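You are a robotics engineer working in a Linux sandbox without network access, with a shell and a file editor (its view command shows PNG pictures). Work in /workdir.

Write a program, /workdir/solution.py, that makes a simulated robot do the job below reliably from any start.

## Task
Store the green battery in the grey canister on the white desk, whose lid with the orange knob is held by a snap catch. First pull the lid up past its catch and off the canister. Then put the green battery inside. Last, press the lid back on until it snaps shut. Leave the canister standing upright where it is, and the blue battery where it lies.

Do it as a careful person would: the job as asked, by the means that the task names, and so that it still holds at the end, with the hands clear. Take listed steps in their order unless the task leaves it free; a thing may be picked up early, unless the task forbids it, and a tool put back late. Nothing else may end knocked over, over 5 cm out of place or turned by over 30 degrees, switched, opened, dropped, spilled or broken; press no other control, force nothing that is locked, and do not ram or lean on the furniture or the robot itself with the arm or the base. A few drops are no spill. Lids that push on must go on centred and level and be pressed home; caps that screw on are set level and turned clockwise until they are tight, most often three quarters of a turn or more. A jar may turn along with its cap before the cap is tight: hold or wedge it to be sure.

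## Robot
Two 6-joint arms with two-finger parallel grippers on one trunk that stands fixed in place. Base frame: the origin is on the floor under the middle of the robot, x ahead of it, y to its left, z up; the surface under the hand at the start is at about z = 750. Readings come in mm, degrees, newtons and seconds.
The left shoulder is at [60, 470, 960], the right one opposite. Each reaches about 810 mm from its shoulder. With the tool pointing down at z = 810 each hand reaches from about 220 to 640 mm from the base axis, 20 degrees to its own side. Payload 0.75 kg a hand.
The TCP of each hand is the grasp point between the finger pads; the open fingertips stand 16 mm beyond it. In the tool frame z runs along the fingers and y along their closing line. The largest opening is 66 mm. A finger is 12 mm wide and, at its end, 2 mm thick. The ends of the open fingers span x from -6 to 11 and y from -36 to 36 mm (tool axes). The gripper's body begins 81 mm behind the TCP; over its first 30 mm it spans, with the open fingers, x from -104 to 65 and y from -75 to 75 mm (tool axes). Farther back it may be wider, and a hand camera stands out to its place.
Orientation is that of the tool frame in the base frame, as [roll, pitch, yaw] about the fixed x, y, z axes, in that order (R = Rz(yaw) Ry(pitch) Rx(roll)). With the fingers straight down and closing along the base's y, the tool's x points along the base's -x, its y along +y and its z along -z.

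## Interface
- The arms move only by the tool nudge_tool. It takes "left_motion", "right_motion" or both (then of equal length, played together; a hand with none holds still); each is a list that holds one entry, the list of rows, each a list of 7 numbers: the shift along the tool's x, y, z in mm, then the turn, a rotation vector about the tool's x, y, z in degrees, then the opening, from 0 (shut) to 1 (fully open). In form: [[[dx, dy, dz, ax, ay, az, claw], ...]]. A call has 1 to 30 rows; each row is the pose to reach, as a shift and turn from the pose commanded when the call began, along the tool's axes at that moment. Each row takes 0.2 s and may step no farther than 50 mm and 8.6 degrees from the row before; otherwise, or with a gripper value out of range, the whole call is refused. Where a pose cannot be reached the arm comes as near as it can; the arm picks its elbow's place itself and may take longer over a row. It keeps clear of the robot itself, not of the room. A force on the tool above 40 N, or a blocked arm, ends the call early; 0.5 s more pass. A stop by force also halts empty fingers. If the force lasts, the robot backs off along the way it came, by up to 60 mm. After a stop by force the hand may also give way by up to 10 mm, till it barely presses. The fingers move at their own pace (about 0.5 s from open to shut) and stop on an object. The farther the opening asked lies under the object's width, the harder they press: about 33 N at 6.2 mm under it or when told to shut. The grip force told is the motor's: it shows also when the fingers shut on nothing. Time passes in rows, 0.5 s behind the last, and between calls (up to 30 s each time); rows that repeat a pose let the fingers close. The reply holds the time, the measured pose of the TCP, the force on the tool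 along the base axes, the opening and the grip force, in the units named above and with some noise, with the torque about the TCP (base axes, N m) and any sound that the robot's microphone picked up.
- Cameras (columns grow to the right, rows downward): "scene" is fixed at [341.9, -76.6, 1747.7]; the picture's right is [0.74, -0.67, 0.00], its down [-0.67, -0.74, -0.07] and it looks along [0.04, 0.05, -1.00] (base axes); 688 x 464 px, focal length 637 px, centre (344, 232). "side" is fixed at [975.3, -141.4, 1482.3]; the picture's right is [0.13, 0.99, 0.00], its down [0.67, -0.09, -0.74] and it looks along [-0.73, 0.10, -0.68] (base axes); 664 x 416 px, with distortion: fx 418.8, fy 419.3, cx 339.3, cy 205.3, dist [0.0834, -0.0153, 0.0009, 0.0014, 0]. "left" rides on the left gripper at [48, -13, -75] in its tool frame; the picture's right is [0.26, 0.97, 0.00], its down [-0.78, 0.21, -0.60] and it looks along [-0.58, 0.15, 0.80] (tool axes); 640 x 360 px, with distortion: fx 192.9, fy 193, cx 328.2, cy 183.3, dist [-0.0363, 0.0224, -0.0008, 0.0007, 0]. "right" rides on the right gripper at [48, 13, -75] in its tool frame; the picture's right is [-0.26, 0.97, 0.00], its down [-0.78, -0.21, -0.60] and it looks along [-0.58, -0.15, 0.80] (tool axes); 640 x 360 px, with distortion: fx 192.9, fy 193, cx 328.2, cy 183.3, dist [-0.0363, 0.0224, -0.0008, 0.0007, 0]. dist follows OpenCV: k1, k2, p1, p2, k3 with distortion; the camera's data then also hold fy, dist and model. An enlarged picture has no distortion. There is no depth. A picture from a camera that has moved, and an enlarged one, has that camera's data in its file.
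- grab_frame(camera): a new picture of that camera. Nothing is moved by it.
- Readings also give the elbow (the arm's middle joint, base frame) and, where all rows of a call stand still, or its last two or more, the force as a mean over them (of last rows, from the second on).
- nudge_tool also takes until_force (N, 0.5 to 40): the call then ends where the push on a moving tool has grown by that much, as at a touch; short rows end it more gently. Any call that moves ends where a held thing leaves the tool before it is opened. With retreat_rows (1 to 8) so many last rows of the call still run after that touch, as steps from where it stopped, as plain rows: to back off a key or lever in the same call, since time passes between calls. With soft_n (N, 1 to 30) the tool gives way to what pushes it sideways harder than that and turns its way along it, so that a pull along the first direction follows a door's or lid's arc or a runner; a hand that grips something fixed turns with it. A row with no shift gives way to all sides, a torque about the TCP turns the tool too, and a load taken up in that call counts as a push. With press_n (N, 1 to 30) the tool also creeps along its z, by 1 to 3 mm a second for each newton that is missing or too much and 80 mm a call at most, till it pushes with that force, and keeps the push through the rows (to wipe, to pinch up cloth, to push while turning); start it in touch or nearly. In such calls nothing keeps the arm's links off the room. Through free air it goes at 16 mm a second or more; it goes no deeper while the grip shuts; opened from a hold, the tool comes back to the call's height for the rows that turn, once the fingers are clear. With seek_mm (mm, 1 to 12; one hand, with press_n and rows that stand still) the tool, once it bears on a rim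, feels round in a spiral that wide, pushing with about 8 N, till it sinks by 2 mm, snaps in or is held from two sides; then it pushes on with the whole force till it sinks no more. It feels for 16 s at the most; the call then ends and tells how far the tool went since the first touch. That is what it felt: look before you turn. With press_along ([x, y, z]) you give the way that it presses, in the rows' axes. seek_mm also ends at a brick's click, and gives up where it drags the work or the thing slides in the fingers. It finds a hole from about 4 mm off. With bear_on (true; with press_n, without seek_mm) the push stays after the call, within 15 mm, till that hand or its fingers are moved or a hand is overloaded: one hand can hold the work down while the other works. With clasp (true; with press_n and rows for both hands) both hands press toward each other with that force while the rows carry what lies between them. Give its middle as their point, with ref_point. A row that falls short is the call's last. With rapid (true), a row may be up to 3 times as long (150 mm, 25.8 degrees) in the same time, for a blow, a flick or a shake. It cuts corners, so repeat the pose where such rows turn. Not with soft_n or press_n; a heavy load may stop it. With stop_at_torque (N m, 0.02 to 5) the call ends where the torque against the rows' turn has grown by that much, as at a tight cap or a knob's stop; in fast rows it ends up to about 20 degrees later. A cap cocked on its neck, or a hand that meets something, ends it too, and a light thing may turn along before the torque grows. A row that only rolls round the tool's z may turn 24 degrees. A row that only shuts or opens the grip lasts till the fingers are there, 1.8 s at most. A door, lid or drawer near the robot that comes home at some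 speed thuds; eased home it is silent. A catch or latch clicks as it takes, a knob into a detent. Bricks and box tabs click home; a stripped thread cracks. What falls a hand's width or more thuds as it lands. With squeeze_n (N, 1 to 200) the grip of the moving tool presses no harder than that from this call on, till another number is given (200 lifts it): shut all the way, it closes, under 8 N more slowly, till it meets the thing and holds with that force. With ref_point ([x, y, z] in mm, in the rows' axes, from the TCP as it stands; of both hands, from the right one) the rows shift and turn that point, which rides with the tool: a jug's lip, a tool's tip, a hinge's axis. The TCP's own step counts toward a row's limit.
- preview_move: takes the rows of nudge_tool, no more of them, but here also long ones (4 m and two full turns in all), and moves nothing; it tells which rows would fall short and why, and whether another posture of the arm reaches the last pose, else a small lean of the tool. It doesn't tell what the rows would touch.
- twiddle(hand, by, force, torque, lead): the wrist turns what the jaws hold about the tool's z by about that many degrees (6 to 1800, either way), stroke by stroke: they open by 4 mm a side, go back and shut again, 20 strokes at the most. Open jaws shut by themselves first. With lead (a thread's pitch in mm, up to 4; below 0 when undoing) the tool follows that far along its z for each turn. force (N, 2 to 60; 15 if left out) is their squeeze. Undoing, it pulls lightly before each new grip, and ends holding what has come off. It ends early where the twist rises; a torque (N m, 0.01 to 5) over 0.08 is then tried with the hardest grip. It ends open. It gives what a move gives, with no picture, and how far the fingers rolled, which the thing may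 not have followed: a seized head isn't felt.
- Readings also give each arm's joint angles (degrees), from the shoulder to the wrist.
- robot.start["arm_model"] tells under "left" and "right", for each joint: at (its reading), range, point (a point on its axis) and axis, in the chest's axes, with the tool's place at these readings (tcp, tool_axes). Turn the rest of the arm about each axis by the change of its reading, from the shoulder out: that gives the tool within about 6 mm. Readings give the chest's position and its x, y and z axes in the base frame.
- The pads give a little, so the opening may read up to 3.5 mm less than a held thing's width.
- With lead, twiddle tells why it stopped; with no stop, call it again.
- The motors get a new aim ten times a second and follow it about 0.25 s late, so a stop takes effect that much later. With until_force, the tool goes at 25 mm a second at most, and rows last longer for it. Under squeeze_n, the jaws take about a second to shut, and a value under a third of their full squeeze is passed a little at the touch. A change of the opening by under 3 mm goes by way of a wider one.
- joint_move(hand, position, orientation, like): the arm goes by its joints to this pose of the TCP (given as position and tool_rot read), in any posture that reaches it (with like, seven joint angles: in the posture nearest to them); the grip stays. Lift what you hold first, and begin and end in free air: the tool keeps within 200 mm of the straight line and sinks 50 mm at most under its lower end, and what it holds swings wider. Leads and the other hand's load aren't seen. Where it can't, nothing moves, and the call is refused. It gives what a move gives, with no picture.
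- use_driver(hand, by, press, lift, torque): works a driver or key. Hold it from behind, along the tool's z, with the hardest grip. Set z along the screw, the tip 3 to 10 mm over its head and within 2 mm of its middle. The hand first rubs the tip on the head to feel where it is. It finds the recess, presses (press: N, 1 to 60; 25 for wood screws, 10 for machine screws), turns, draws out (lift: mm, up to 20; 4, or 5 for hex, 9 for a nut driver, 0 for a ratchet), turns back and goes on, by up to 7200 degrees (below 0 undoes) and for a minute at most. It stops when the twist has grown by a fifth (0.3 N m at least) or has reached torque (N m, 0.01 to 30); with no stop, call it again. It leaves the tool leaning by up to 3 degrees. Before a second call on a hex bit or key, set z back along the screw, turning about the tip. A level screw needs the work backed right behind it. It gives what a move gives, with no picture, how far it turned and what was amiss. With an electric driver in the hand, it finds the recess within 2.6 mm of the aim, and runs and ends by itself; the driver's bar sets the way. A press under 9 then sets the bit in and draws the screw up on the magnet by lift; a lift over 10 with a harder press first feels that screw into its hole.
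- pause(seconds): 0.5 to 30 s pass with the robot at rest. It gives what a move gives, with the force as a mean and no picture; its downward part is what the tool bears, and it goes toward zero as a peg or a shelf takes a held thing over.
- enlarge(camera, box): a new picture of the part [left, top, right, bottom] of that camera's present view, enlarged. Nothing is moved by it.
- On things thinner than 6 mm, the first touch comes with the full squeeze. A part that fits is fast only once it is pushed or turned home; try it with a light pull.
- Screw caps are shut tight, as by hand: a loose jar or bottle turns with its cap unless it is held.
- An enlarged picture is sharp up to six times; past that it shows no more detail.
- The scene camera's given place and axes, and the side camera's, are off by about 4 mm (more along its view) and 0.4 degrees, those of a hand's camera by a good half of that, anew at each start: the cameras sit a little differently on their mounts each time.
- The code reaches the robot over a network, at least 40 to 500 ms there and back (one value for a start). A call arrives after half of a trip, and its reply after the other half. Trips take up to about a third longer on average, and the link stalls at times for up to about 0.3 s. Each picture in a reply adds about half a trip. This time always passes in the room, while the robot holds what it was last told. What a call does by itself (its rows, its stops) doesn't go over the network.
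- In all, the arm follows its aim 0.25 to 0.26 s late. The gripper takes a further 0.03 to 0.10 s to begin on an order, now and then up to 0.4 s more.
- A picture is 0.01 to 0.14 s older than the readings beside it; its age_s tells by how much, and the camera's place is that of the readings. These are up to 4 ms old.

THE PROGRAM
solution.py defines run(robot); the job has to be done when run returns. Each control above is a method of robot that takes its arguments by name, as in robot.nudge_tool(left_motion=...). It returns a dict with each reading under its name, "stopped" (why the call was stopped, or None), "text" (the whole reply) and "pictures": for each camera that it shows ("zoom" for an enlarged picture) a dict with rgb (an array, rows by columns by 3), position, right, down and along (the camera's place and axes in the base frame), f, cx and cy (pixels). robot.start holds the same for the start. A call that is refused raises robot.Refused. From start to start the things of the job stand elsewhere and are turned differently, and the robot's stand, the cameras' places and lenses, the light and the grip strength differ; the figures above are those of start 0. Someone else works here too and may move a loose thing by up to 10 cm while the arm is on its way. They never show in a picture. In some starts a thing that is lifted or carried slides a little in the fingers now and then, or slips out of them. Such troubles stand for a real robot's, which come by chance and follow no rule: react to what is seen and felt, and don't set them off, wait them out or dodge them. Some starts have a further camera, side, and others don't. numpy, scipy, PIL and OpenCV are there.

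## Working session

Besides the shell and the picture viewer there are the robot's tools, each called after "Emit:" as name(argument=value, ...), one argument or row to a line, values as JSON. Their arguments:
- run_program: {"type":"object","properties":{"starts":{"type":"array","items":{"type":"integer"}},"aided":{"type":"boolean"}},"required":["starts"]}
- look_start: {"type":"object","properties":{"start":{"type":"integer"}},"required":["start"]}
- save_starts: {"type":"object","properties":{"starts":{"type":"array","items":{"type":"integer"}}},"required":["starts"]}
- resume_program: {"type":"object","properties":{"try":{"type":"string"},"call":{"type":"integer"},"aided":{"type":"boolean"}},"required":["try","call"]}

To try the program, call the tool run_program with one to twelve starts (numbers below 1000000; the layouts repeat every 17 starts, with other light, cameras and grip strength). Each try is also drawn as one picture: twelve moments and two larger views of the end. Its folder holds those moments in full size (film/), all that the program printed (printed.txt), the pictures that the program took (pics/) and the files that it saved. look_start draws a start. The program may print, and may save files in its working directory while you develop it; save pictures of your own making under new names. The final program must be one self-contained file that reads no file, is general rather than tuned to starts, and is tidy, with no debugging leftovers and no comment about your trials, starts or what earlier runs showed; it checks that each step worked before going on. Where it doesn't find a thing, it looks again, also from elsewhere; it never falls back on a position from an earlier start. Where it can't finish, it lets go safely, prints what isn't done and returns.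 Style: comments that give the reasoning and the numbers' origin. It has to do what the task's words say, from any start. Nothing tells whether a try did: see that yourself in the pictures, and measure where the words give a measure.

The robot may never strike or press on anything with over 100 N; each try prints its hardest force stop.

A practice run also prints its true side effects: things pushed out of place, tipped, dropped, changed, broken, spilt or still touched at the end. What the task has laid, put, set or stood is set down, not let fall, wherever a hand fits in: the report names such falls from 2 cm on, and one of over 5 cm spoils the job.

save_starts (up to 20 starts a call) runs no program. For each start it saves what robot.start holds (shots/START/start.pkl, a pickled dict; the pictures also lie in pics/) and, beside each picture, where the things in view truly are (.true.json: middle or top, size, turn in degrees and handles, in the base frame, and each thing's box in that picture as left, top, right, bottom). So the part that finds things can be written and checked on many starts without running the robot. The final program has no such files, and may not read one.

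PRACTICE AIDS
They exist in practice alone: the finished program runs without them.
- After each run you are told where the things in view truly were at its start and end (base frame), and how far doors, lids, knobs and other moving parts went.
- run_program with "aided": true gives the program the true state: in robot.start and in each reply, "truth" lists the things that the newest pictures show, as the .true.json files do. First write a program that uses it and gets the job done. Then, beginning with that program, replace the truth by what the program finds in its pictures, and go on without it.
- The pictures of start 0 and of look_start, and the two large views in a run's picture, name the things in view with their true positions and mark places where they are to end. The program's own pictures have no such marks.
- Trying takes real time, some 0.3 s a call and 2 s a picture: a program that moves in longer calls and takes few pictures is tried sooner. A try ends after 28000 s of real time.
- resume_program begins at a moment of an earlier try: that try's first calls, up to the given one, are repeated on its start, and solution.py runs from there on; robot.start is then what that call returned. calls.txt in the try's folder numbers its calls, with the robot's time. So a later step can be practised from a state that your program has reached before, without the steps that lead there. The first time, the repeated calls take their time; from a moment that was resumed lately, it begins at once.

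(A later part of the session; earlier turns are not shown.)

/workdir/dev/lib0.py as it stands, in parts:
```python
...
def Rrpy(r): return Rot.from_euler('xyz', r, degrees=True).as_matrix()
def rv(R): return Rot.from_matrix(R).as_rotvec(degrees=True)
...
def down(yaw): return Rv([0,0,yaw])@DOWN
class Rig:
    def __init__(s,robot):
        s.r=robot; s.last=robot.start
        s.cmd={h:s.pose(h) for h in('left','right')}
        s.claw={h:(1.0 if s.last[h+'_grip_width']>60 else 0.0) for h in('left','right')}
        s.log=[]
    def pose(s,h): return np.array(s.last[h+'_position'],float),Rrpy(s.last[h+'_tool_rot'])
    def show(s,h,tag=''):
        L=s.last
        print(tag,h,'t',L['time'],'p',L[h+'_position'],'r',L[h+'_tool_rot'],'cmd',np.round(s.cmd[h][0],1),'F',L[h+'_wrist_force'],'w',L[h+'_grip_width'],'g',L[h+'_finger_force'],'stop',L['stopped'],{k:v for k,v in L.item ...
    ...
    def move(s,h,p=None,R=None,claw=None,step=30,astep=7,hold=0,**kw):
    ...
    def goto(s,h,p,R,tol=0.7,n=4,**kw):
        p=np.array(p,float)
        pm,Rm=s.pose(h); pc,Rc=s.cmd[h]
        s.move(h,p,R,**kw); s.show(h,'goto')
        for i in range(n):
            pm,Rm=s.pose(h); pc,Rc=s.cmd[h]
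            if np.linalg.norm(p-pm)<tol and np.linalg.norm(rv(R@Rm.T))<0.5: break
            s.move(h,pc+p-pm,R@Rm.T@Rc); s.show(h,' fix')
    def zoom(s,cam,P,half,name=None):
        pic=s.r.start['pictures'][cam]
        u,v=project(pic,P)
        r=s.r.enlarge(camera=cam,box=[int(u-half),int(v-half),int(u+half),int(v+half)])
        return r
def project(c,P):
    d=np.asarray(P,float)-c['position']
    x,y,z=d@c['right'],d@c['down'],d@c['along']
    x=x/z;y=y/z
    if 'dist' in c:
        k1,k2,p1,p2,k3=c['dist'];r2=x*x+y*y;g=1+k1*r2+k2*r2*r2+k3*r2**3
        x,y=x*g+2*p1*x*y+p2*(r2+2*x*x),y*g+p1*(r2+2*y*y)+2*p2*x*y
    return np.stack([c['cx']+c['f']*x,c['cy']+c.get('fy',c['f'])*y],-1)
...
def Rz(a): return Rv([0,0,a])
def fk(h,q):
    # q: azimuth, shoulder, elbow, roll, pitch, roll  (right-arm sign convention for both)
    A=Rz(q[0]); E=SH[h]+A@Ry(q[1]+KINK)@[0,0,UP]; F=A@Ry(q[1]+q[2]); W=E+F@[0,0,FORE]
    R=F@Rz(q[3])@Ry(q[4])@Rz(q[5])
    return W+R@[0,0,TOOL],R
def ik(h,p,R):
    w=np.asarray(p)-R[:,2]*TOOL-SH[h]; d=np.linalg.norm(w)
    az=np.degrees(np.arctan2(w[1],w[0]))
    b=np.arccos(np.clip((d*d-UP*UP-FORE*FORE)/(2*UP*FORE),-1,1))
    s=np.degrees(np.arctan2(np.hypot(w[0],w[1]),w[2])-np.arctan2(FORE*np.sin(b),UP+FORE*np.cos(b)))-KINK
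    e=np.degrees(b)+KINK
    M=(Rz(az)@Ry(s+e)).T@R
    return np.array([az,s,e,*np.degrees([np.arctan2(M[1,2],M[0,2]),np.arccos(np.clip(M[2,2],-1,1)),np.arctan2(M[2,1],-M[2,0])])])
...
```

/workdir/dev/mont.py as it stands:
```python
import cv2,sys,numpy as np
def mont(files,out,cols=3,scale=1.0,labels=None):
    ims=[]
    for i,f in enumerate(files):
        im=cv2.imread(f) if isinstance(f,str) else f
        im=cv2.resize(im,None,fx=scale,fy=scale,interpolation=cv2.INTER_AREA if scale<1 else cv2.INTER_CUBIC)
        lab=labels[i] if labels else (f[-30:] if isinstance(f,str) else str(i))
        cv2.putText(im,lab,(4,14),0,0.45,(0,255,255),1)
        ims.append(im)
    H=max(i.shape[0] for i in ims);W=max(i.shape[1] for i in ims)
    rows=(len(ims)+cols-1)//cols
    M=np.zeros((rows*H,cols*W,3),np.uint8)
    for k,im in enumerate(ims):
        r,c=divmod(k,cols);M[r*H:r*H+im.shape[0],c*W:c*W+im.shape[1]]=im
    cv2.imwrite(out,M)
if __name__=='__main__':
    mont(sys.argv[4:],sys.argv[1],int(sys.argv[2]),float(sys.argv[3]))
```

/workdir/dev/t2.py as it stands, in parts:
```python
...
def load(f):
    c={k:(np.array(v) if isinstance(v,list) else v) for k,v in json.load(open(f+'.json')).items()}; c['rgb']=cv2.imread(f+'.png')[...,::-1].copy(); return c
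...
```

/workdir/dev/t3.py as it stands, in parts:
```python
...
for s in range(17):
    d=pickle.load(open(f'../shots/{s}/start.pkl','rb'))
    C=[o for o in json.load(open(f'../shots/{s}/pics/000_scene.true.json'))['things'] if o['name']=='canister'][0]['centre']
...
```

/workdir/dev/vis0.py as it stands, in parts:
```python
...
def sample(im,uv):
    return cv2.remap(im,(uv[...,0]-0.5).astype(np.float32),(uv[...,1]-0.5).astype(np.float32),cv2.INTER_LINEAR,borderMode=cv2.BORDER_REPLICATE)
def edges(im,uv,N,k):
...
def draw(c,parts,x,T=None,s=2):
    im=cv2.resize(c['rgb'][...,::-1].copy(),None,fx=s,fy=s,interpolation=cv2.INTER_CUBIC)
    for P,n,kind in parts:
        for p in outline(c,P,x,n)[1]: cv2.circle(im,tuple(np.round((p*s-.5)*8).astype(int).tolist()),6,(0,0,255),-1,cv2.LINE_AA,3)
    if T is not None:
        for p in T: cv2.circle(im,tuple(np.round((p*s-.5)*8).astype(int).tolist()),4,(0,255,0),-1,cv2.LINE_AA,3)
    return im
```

View /workdir/view/a.png

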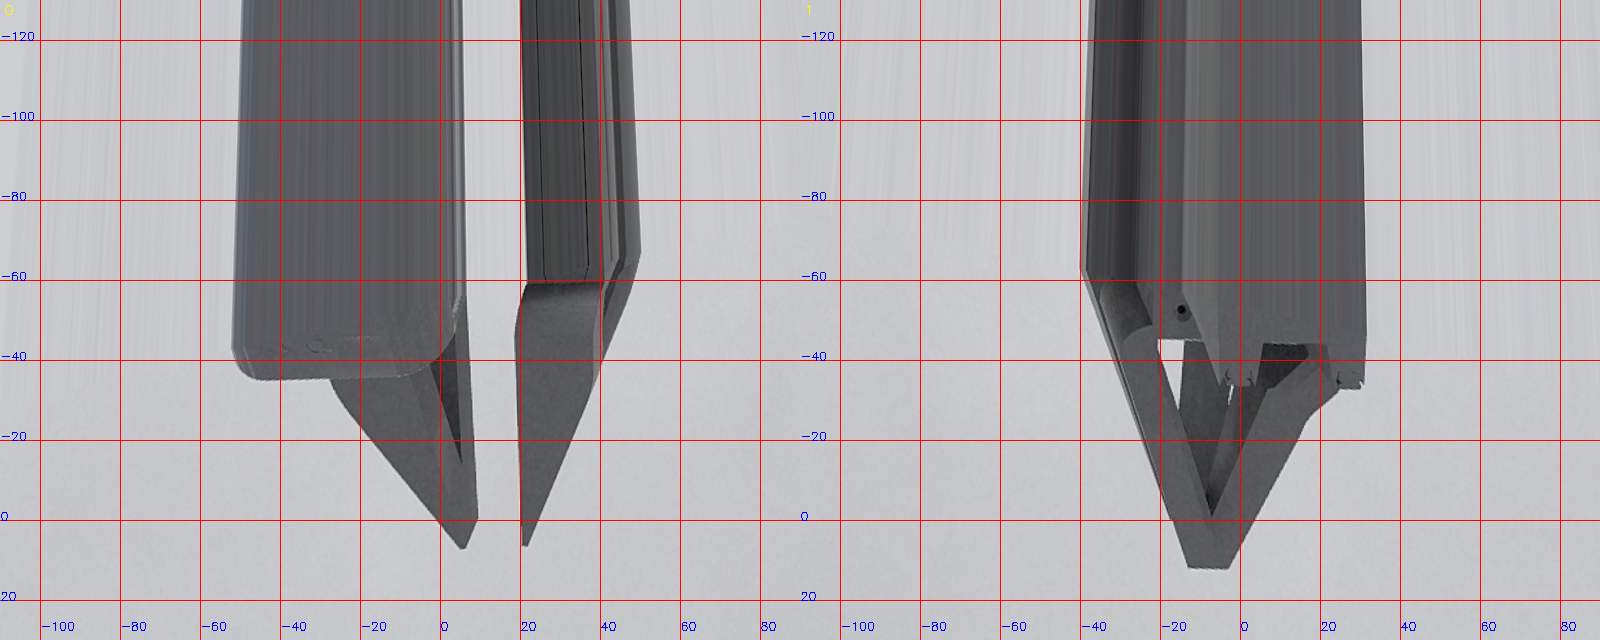

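View /workdir/view/b.png

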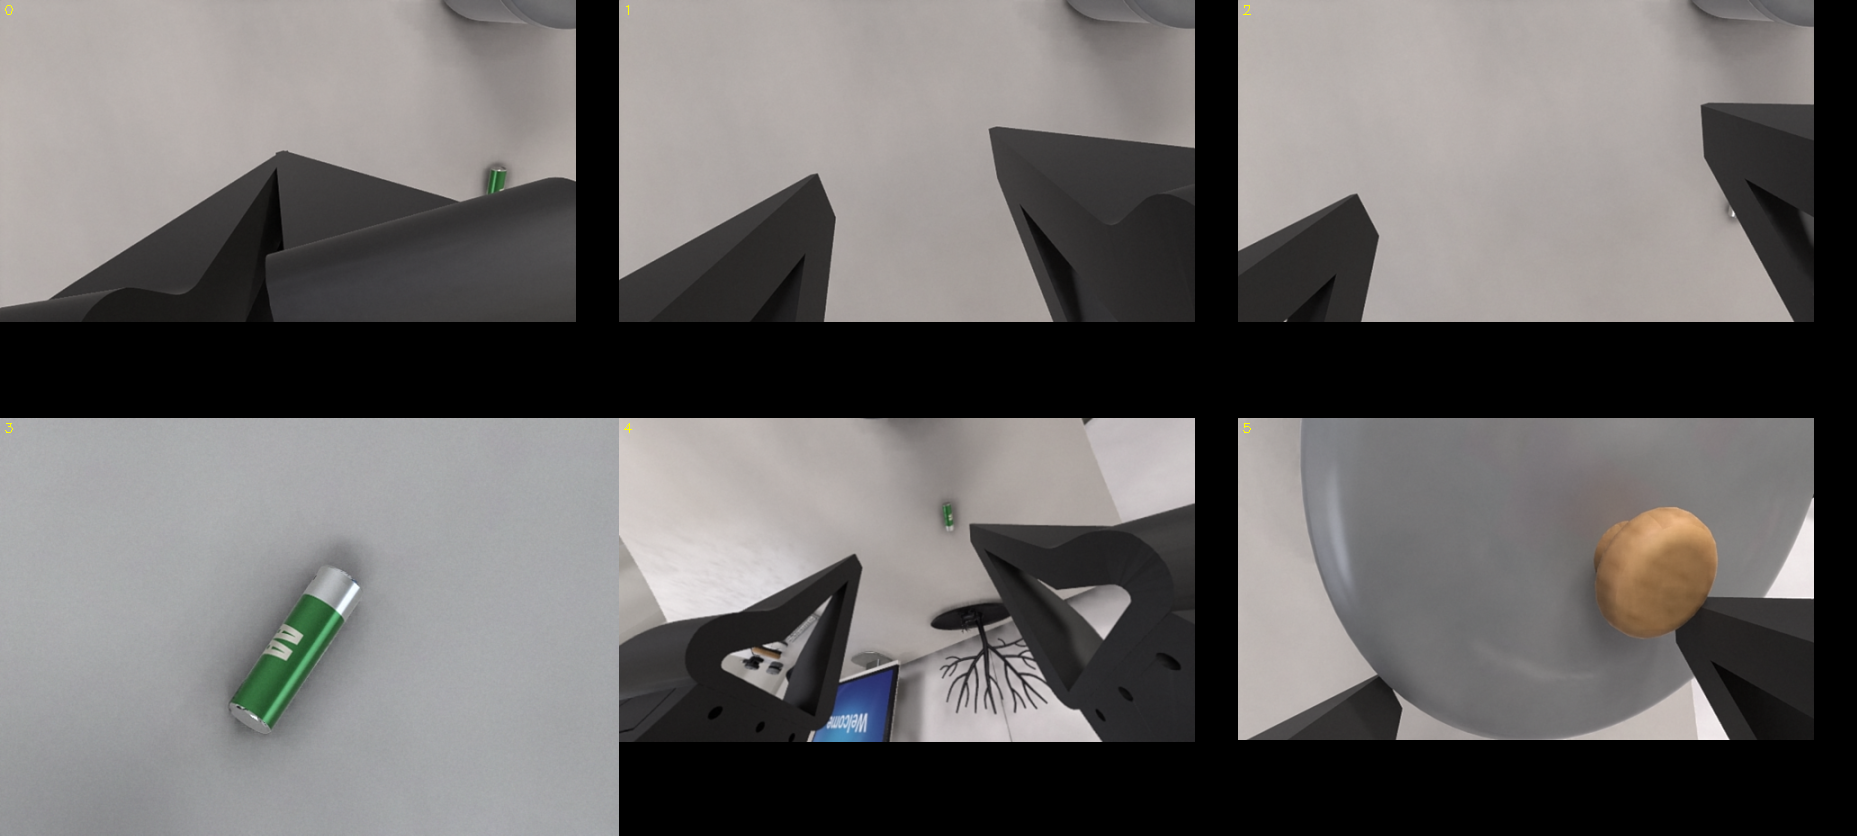

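```bash
cd /workdir && cat > dev/e5.py <<'E'
def run(robot):
    g=Rig(robot); S={}
    def jm(p,R):
        q=ik('right',p,R)
        g.last=robot.joint_move(hand='right',position=[float(v) for v in p],orientation=Rot.from_matrix(R).as_euler('xyz',degrees=True).tolist(),like=[q[0],q[1],0,*q[2:]])
        g.cmd['right']=(np.array(p,float),R); print('t',g.last['time'],np.round(q,1),np.round(ik('right',*g.pose('right'))-q,2),g.last['stopped'])
    g.goto('left',[300,350,1070],down(0),n=0)
    P=np.array([500,-170,990.]); az=-25
    cam=robot.start['pictures']['scene']['position']; v=P-Rz(az)@[60,0,0]-cam; v/=np.linalg.norm(v)
    z=Rz(az)@[1,0,0]; z-=v*(z@v); z/=np.linalg.norm(z)
    g.move('right',claw=0.21,hold=2)
    for name,R in(('a',np.c_[v,np.cross(z,v),z]),('b',np.c_[np.cross(v,z),v,z])):
        jm(P,R)
        S[name]=g.zoom('scene',P-z*55,80)['pictures']['zoom']; S[name]['pose']=g.pose('right')
    print(g.last['text'])
    base=np.array([400,-180,985.]);R=down(40); jm(base,R)
    q0=ik('right',base,R)
    amp=np.array([1.5,1.5,2.5,4,5,5]); per=np.array([14,17,23,19,29,13.])
    for i in range(14): jm(*fk('right',q0+amp*np.sin(2*np.pi*i/per)))
    q0=q0+amp*np.sin(2*np.pi*i/per)
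    print('small')
    for i in range(6): jm(*fk('right',q0+i*np.array([.1,0,.1,.1,.1,.1])))
    print('nudge')
    for i in range(6,18):
        q=q0+i*np.array([.1,0,.1,.1,.1,.1]); g.move('right',*fk('right',q),hold=1);print('t',g.last['time'],np.round(ik('right',*g.pose('right'))-q,2))
    pickle.dump(S,open('log.pkl','wb'))
E
cat dev/lib0.py dev/e5.py > solution.py
```

```text
(no output)
```

Emit:
run_program(
  starts=[8],
  aided=true,
)

```text
start 8: the program crashed; ended at 4 s after 3 calls; force stops 0; side effects: none; picture: runs/007_start8/film.png
truly, at the start (base frame, mm): canister middle [294.0, -86.0, 817.0], turned -98.0 degrees; aa battery middle [488.0, -18.0, 757.0], turned -169.0 degrees; lid middle [294.0, -86.0, 893.0], turned -98.0 degrees; aa battery middle [268.0, -235.0, 757.0], turned -45.0 degrees
truly, at the end (base frame, mm): canister middle [294.0, -86.0, 817.0], turned -98.0 degrees; aa battery middle [488.0, -18.0, 757.0], turned -169.0 degrees; lid middle [294.0, -86.0, 893.0], turned -98.0 degrees; aa battery middle [268.0, -235.0, 757.0], turned -45.0 degrees
goto left t 2.7 p [302.6, 349.5, 1069.2] r [-179.8, -0.6, -179.9] cmd [ 300.  350. 1070.] F [11.3, -5.9, 6.0] w 65.9 g 0.0 stop None {}
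Traceback (most recent call last):
  File "solution.py", line 83, in run
    jm(P,R)
    ~~^^^^^
  File "solution.py", line 75, in jm
    g.last=robot.joint_move(hand='right',position=[float(v) for v in p],orientation=Rot.from_matrix(R).as_euler('xyz',degrees=True).tolist(),like=[q[0],q[1],0,*q[2:]])
           ~~~~~~~~~~~~~~~~^^^^^^^^^^^^^^^^^^^^^^^^^^^^^^^^^^^^^^^^^^^^^^^^^^^^^^^^^^^^^^^^^^^^^^^^^^^^^^^^^^^^^^^^^^^^^^^^^^^^^^^^^^^^^^^^^^^^^^^^^^^^^^^^^^^^^^^^^^^^
Refused: it found no way there; nothing moved
```

```bash
cd /workdir/dev && d=$(ls -d ../runs/* | tail -1); grep '^t ' $d/printed.txt | head -12; python3 -c "
from vis0 import *
from mont import mont
S=pickle.load(open('$d/log.pkl','rb'))
ims=[]
for k,ax in(('a',1),('b',0)):
    c=S[k];p,R=c['pose']
    a,z=np.meshgrid(np.arange(-110,90,.25),np.arange(-130,30,.25))
    uv=project(c,p+a[...,None]*R[:,ax]+z[...,None]*R[:,2])
    im=sample(c['rgb'][...,::-1].copy(),uv); im=(255*(im/255)**.6).astype(np.uint8)
    for t in range(-100,90,20): cv2.line(im,((t+110)*4,0),((t+110)*4,640),(0,0,255));cv2.putText(im,str(t),((t+110)*4,630),0,.4,(255,0,0))
    for t in range(-120,30,20): cv2.line(im,(0,(t+130)*4),(800,(t+130)*4),(0,0,255));cv2.putText(im,str(t),(0,(t+130)*4),0,.4,(255,0,0))
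    ims.append(im)
mont(ims,'../view/a.png',2)
"
```

```text
Traceback (most recent call last):
  File "<string>", line 4, in <module>
    S=pickle.load(open('../runs/007_start8/log.pkl','rb'))
                  ~~~~^^^^^^^^^^^^^^^^^^^^^^^^^^^^^^^^^^^
FileNotFoundError: [Errno 2] No such file or directory: '../runs/007_start8/log.pkl'
```

View /workdir/view/a.png

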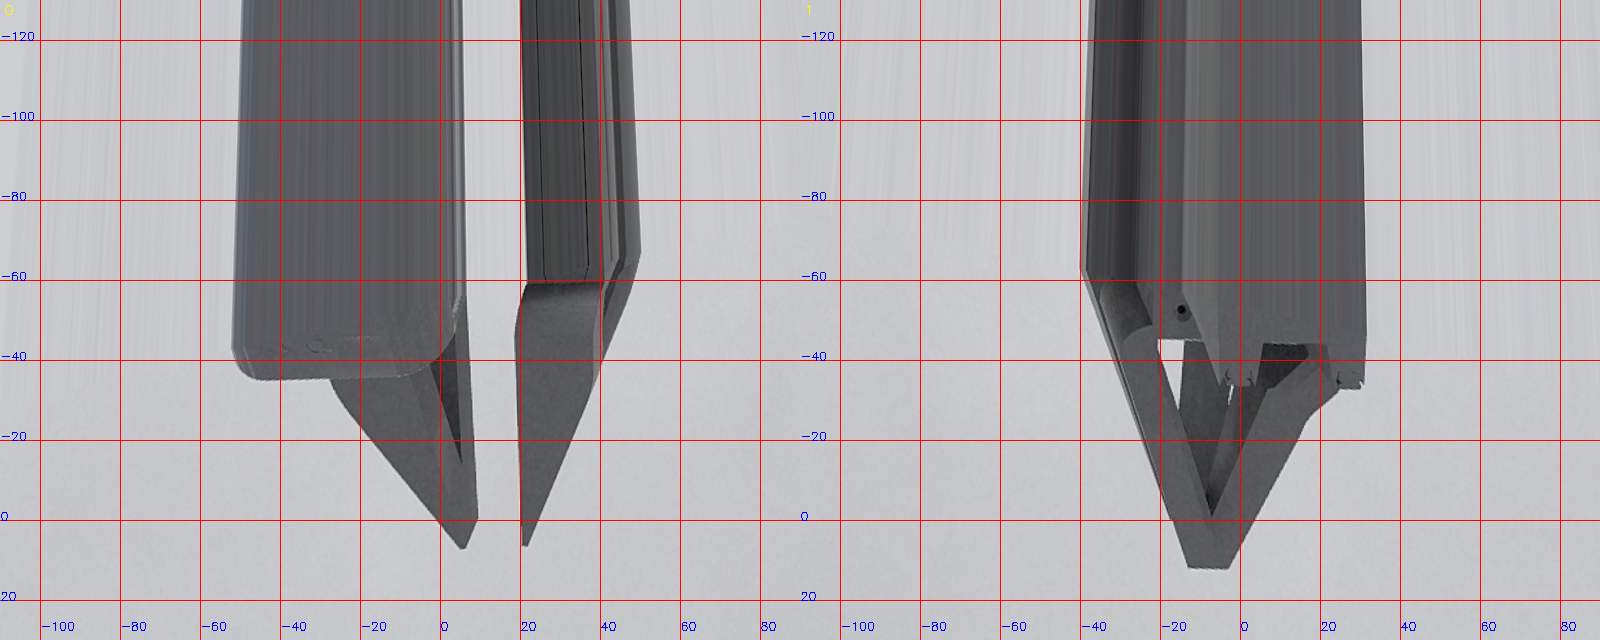

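```bash
cd /workdir && python3 - <<'E'
s=open('dev/e5.py').read()
s=s.replace("    g.goto('left'","""    def js(p,R):
        q0=ik('right',*g.cmd['right']);q1=ik('right',p,R);p0,R0=g.cmd['right'];rows=[]
        for t in np.arange(1,26)/25:
            a,B=fk('right',q0+t*(q1-q0)); rows.append([*(R0.T@(a-p0)).tolist(),*rv(R0.T@B).tolist(),g.claw['right']])
        g.last=robot.nudge_tool(right_motion=[rows+[rows[-1]]]); g.cmd['right']=(np.array(p,float),R); g.show('right'); print(np.round(q1),g.last['right_joint angles'])
    g.goto('left'""",1)
s=s.replace("        jm(P,R)","        js(P,R)").replace("; jm(base,R)","; js(base,R)").replace("    print(g.last['text'])\n","")
s=s.replace("    base=np","    pickle.dump(S,open('log.pkl','wb'))\n    base=np")
open('dev/e5.py','w').write(s)
E
cat dev/lib0.py dev/e5.py > solution.py
```

```text
(no output)
```

Emit:
run_program(
  starts=[8],
  aided=true,
)

```text
start 8: the program ran to its end; ended at 50 s after 39 calls; force stops 0; side effects: none; picture: runs/008_start8/film.png
truly, at the start (base frame, mm): canister middle [294.0, -86.0, 817.0], turned -98.0 degrees; aa battery middle [488.0, -18.0, 757.0], turned -169.0 degrees; lid middle [294.0, -86.0, 893.0], turned -98.0 degrees; aa battery middle [268.0, -235.0, 757.0], turned -45.0 degrees
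truly, at the end (base frame, mm): canister middle [294.0, -86.0, 817.0], turned -98.0 degrees; aa battery middle [488.0, -18.0, 757.0], turned -169.0 degrees; lid middle [294.0, -86.0, 893.0], turned -98.0 degrees; aa battery middle [268.0, -235.0, 757.0], turned -45.0 degrees
0.] F [-3.1, -4.8, 3.5] w 14.0 g 0.1 stop None {}
[  55.   43.   91. -110.   95.   43.] [54.7, 42.7, 0.0, 91.2, -110.0, 94.8, 43.0]
 right t 21.9 p [397.6, -179.9, 970.6] r [-179.9, -2.0, -139.9] cmd [ 400. -180.  985.] F [2.1, 2.8, -5.7] w 14.0 g 0.0 stop None {}
[40. 18. 80.  0. 82.  0.] [40.7, 19.6, 0.0, 80.4, -0.1, 82.0, 0.6]
t 22.7 [40.5 18.  80.  -0.  82.   0.5] [ 0.13  1.44  0.58 -0.08 -0.12  0.04] None
t 23.6 [41.1 18.6 80.7  1.3 83.   2.8] [-0.02  0.96  0.06 -0.24 -0.46 -0.03] None
t 24.4 [41.6 19.  81.3  2.5 84.1  4.6] [-0.16  0.41  0.1  -0.16 -0.49  0.03] None
t 25.2 [41.9 19.4 81.8  3.3 85.   5.4] [-0.16  0.11  0.14 -0.14 -0.42 -0.19] None
t 26.0 [41.9 19.5 82.2  3.9 85.8  5.1] [-0.13  0.12  0.15 -0.23 -0.3   0.03] None
t 26.8 [41.6 19.5 82.5  4.  86.4  3.8] [ 0.15  0.31 -0.09 -0.23 -0.19  0.31] None
t 27.6 [41.1 19.2 82.5  3.7 86.8  1.7] [ 0.22  0.53  0.02 -0.08 -0.3   0.53] None
t 28.5 [40.5 18.8 82.4  2.9 87.  -0.7] [ 0.11  1.05  0.07  0.3  -0.22  0.13] None
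t 29.3 [39.8 18.3 82.1  1.9 86.9 -2.9] [0.11 1.52 0.43 0.2  0.09 0.3 ] None
t 30.1 [39.3 17.7 81.6  0.7 86.6 -4.2] [0.18 2.09 0.51 0.02 0.32 0.2 ] None
t 30.9 [39.  17.2 81.  -0.7 86.1 -4.5] [0.06 2.48 0.51 0.29 0.36 0.32] None
t 31.8 [39.  16.8 80.4 -1.9 85.4 -3.7] [0.04 2.29 0.87 0.11 0.06 0.05] None
t 32.6 [39.3 16.6 79.7 -2.9 84.5 -1.9] [-0.16  2.36  0.73  0.14  0.3  -0.46] None
t 33.4 [39.8 16.5 79.  -3.7 83.6  0.5] [-0.11  2.16  1.01 -0.06 -0.05  0.06] None
small
t 34.2 [39.8 16.5 79.  -3.7 83.6  0.5] [-0.11  2.14  0.93 -0.06 -0.06  0.06] None
t 35.0 [39.9 16.5 79.1 -3.6 83.7  0.6] [-0.2   2.2   0.73  0.05 -0.11 -0.05] None
t 35.8 [40.  16.5 79.2 -3.5 83.8  0.7] [-0.26  2.15  0.54  0.05 -0.07 -0.14] None
t 36.6 [40.1 16.5 79.3 -3.4 83.9  0.8] [-0.18  2.16  0.34 -0.04 -0.08 -0.06] None
t 37.4 [40.2 16.5 79.4 -3.3 84.   0.9] [-0.1   2.09  0.34 -0.14  0.   -0.09] None
t 38.2 [40.3 16.5 79.5 -3.2 84.1  1. ] [-0.13  2.05  0.26 -0.24 -0.08 -0.12] None
nudge
t 39.1 [-0.14  2.02  0.16 -0.23 -0.05 -0.16]
t 40.1 [-0.03  2.    0.25 -0.32 -0.2  -0.04]
t 41.2 [ 0.02  1.99  0.24 -0.41 -0.28  0.  ]
t 42.1 [-0.06  1.96  0.33  0.1  -0.35 -0.14]
t 43.1 [-0.17  1.89  0.65  0.   -0.4  -0.25]
t 44.1 [-0.01  1.9   0.5  -0.08 -0.24 -0.11]
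t 45.1 [-0.07  1.88  0.4  -0.07 -0.33 -0.17]
t 46.1 [ 0.06  1.85  0.48 -0.16 -0.36 -0.05]
t 47.1 [-0.01  1.81  0.45 -0.16 -0.5  -0.23]
t 48.1 [-0.06  1.77  0.35 -0.24 -0.06 -0.3 ]
t 49.1 [-0.08  1.74  0.34 -0.33 -0.12 -0.33]
t 50.1 [-0.04  1.67  0.66 -0.1  -0.37 -0.11]
```

```bash
cd /workdir/dev && d=$(ls -d ../runs/* | tail -1); head -8 $d/printed.txt; python3 -c "
from vis0 import *
from mont import mont
S=pickle.load(open('$d/log.pkl','rb'))
ims=[]
for k,ax in(('a',1),('b',0)):
    c=S[k];p,R=c['pose']
    a,z=np.meshgrid(np.arange(-110,90,.25),np.arange(-130,30,.25))
    uv=project(c,p+a[...,None]*R[:,ax]+z[...,None]*R[:,2])
    im=sample(c['rgb'][...,::-1].copy(),uv); im=(255*(im/255)**.6).astype(np.uint8)
    for t in range(-100,90,20): cv2.line(im,((t+110)*4,0),((t+110)*4,640),(0,0,255));cv2.putText(im,str(t),((t+110)*4,630),0,.4,(255,0,0))
    for t in range(-120,30,20): cv2.line(im,(0,(t+130)*4),(800,(t+130)*4),(0,0,255));cv2.putText(im,str(t),(0,(t+130)*4),0,.4,(255,0,0))
    ims.append(im)
mont(ims,'../view/a.png',2)
"
```

```text
goto left t 2.6 p [302.5, 349.6, 1069.0] r [-179.7, -0.7, -179.9] cmd [ 300.  350. 1070.] F [11.3, -5.8, 6.0] w 65.9 g 0.0 stop None {}
 right t 10.0 p [500.7, -171.5, 996.6] r [-5.3, 72.2, -30.7] cmd [ 500. -170.  990.] F [0.5, 2.1, 3.7] w 14.0 g 0.1 stop None {}
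[  55.   43.   91. -110.   95.  133.] [54.7, 42.4, 0.0, 90.9, -109.7, 94.9, 132.2]
 right t 16.0 p [500.5, -170.9, 992.3] r [-72.3, -1.7, -115.1] cmd [ 500. -170.  990.] F [-3.1, -4.8, 3.5] w 14.0 g 0.1 stop None {}
[  55.   43.   91. -110.   95.   43.] [54.7, 42.7, 0.0, 91.2, -110.0, 94.8, 43.0]
 right t 21.9 p [397.6, -179.9, 970.6] r [-179.9, -2.0, -139.9] cmd [ 400. -180.  985.] F [2.1, 2.8, -5.7] w 14.0 g 0.0 stop None {}
[40. 18. 80.  0. 82.  0.] [40.7, 19.6, 0.0, 80.4, -0.1, 82.0, 0.6]
t 22.7 [40.5 18.  80.  -0.  82.   0.5] [ 0.13  1.44  0.58 -0.08 -0.12  0.04] None
```

View /workdir/view/a.png

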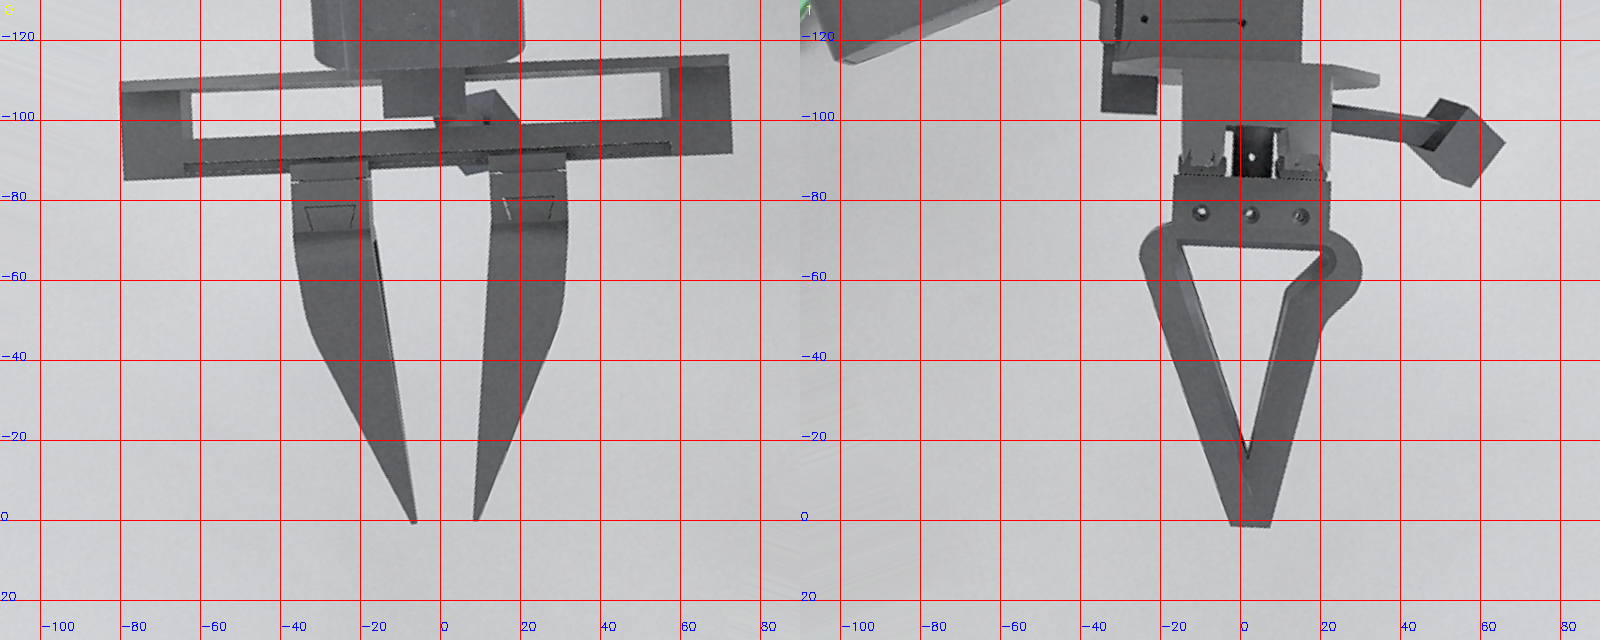

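```bash
cd /workdir/dev && cat > t4.py <<'E'
from vis0 import *
from mont import mont
np.set_printoptions(suppress=True,precision=2,linewidth=150)
def intool(c,p,R):
    c=dict(c); c['position']=R.T@(c['position']-p)
    for k in('right','down','along'): c[k]=R.T@c[k]
    return c
def lines(m,w):
    xa,xb,sa,sb,si,so,th=m; out=[]
    for sg in(-1,1):
        A=lambda s:[xa+sa*s,sg*(w/2+si*s),-s]
        B=lambda s:[xb+sb*s,sg*(w/2+th+so*s),-s]
        out+=[(A(1),A(36),14),(B(1),B(32),14),([xa+1,sg*w/2,0],[xb-1,sg*w/2,0],8)]
    Q=np.concatenate([np.linspace(a,b,n) for a,b,n in out]); D=np.concatenate([np.tile(np.subtract(b,a),(n,1)) for a,b,n in out])
    return Q,D
def match(c,m,w,t,k):
    Q,D=lines(m,w); uv=project(c,Q+t); d=project(c,Q+t+D*.01)-uv; d/=np.linalg.norm(d,axis=1,keepdims=True); N=np.c_[d[:,1],-d[:,0]]
    im=np.log(cv2.GaussianBlur(c['rgb'].astype(np.float32),(0,0),0.6)+60)*100
    s,g=edges(im,uv,N,k); return uv+N*s[:,None],N*(g>3)[:,None]
V=[]
for s in range(17):
    d=pickle.load(open(f'../shots/{s}/start.pkl','rb'))
    for h in('left','right'): V.append((intool(d['pictures'][h],d[h+'_position'],Rrpy(d[h+'_tool_rot'])),d[h+'_grip_width']))
S=pickle.load(open('../runs/006_start8/log.pkl','rb'))
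Z=[(intool(S[k],*S[k]['pose']),w) for k,w in(('f0.5',33.1),('f1',65.9))]
m=np.array([-2,8,-.39,.23,.105,.46,1.5])
def fitt(c,w,t,ks):
    for k in ks:
        T,N=match(c,m,w,t,k); r=least_squares(lambda t:np.sum((project(c,lines(m,w)[0]+t)-T)*N,1),t,loss='cauchy',f_scale=max(.3,k/6)); t=r.x
    return t,np.median(abs(r.fun))
ts=[fitt(c,w,np.array([0,0,10.]),(10,7,4,2,2)) for c,w in V]
T=np.array([t for t,_ in ts]); print(T.mean(0),T.std(0),T[::2].mean(0),T[1::2].mean(0),np.array([e for _,e in ts])); print(T[17])
for c,w in Z: print(fitt(c,w,T[17],(10,7,4,2,2)))
M=[match(c,m,w,t,2) for (c,w),t in zip(V,T)]; MZ=[match(c,m,w,T[17],5) for c,w in Z]; m0=m.copy()
def f(y):
    m=y[:7]; t=y[8:].reshape(-1,3)
    return np.concatenate([np.sum((project(c,lines(m,w+y[7])[0]+tt)-A)*N,1) for (c,w),tt,(A,N) in zip(V+Z,list(t)+[t[17]]*2,M+MZ)]+[(m-m0)*[100,1,30,30,30,30,1]])
r=least_squares(f,np.r_[m,0,T.ravel()],loss='soft_l1',f_scale=.3); m=r.x[:7]; T=r.x[8:].reshape(-1,3)
print(np.round(r.x[:8],3).tolist(),T.mean(0),T.std(0),np.median(abs(r.fun)))
ims=[]
for (c,w),t in list(zip(V,T))[:4]+[(z,T[17]) for z in Z]:
    ims.append(draw(c,[],None,project(c,lines(m,w+r.x[7])[0]+t),s=1))
mont(ims,'../view/a.png',3,0.9)
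E
python3 t4.py
```

```text
[ 0.78  0.34 14.95] [2.09 1.51 2.62] [ 0.62  0.44 14.42] [ 0.94  0.23 15.48] [0.2  0.23 0.27 0.37 0.28 0.38 0.24 0.28 0.38 0.29 0.31 0.28 0.01 0.57 0.47 0.29 0.25 0.47 0.35 0.3  0.5  0.27 0.23 0.31 0.4  0.33 0.   0.44 0.44
 0.38 0.27 0.46 0.29 0.38]
[ 4.45  0.16 16.34]
(array([ 3.92,  0.11, 19.03]), np.float64(0.016967315591023074))
(array([ 4.15,  0.02, 18.5 ]), np.float64(0.038584029744465134))
[-2.0, 7.064, -0.359, 0.213, 0.099, 0.395, 4.265, -0.164] [ 0.99  0.34 16.01] [2.05 1.52 2.49] 0.11685472426493881
```

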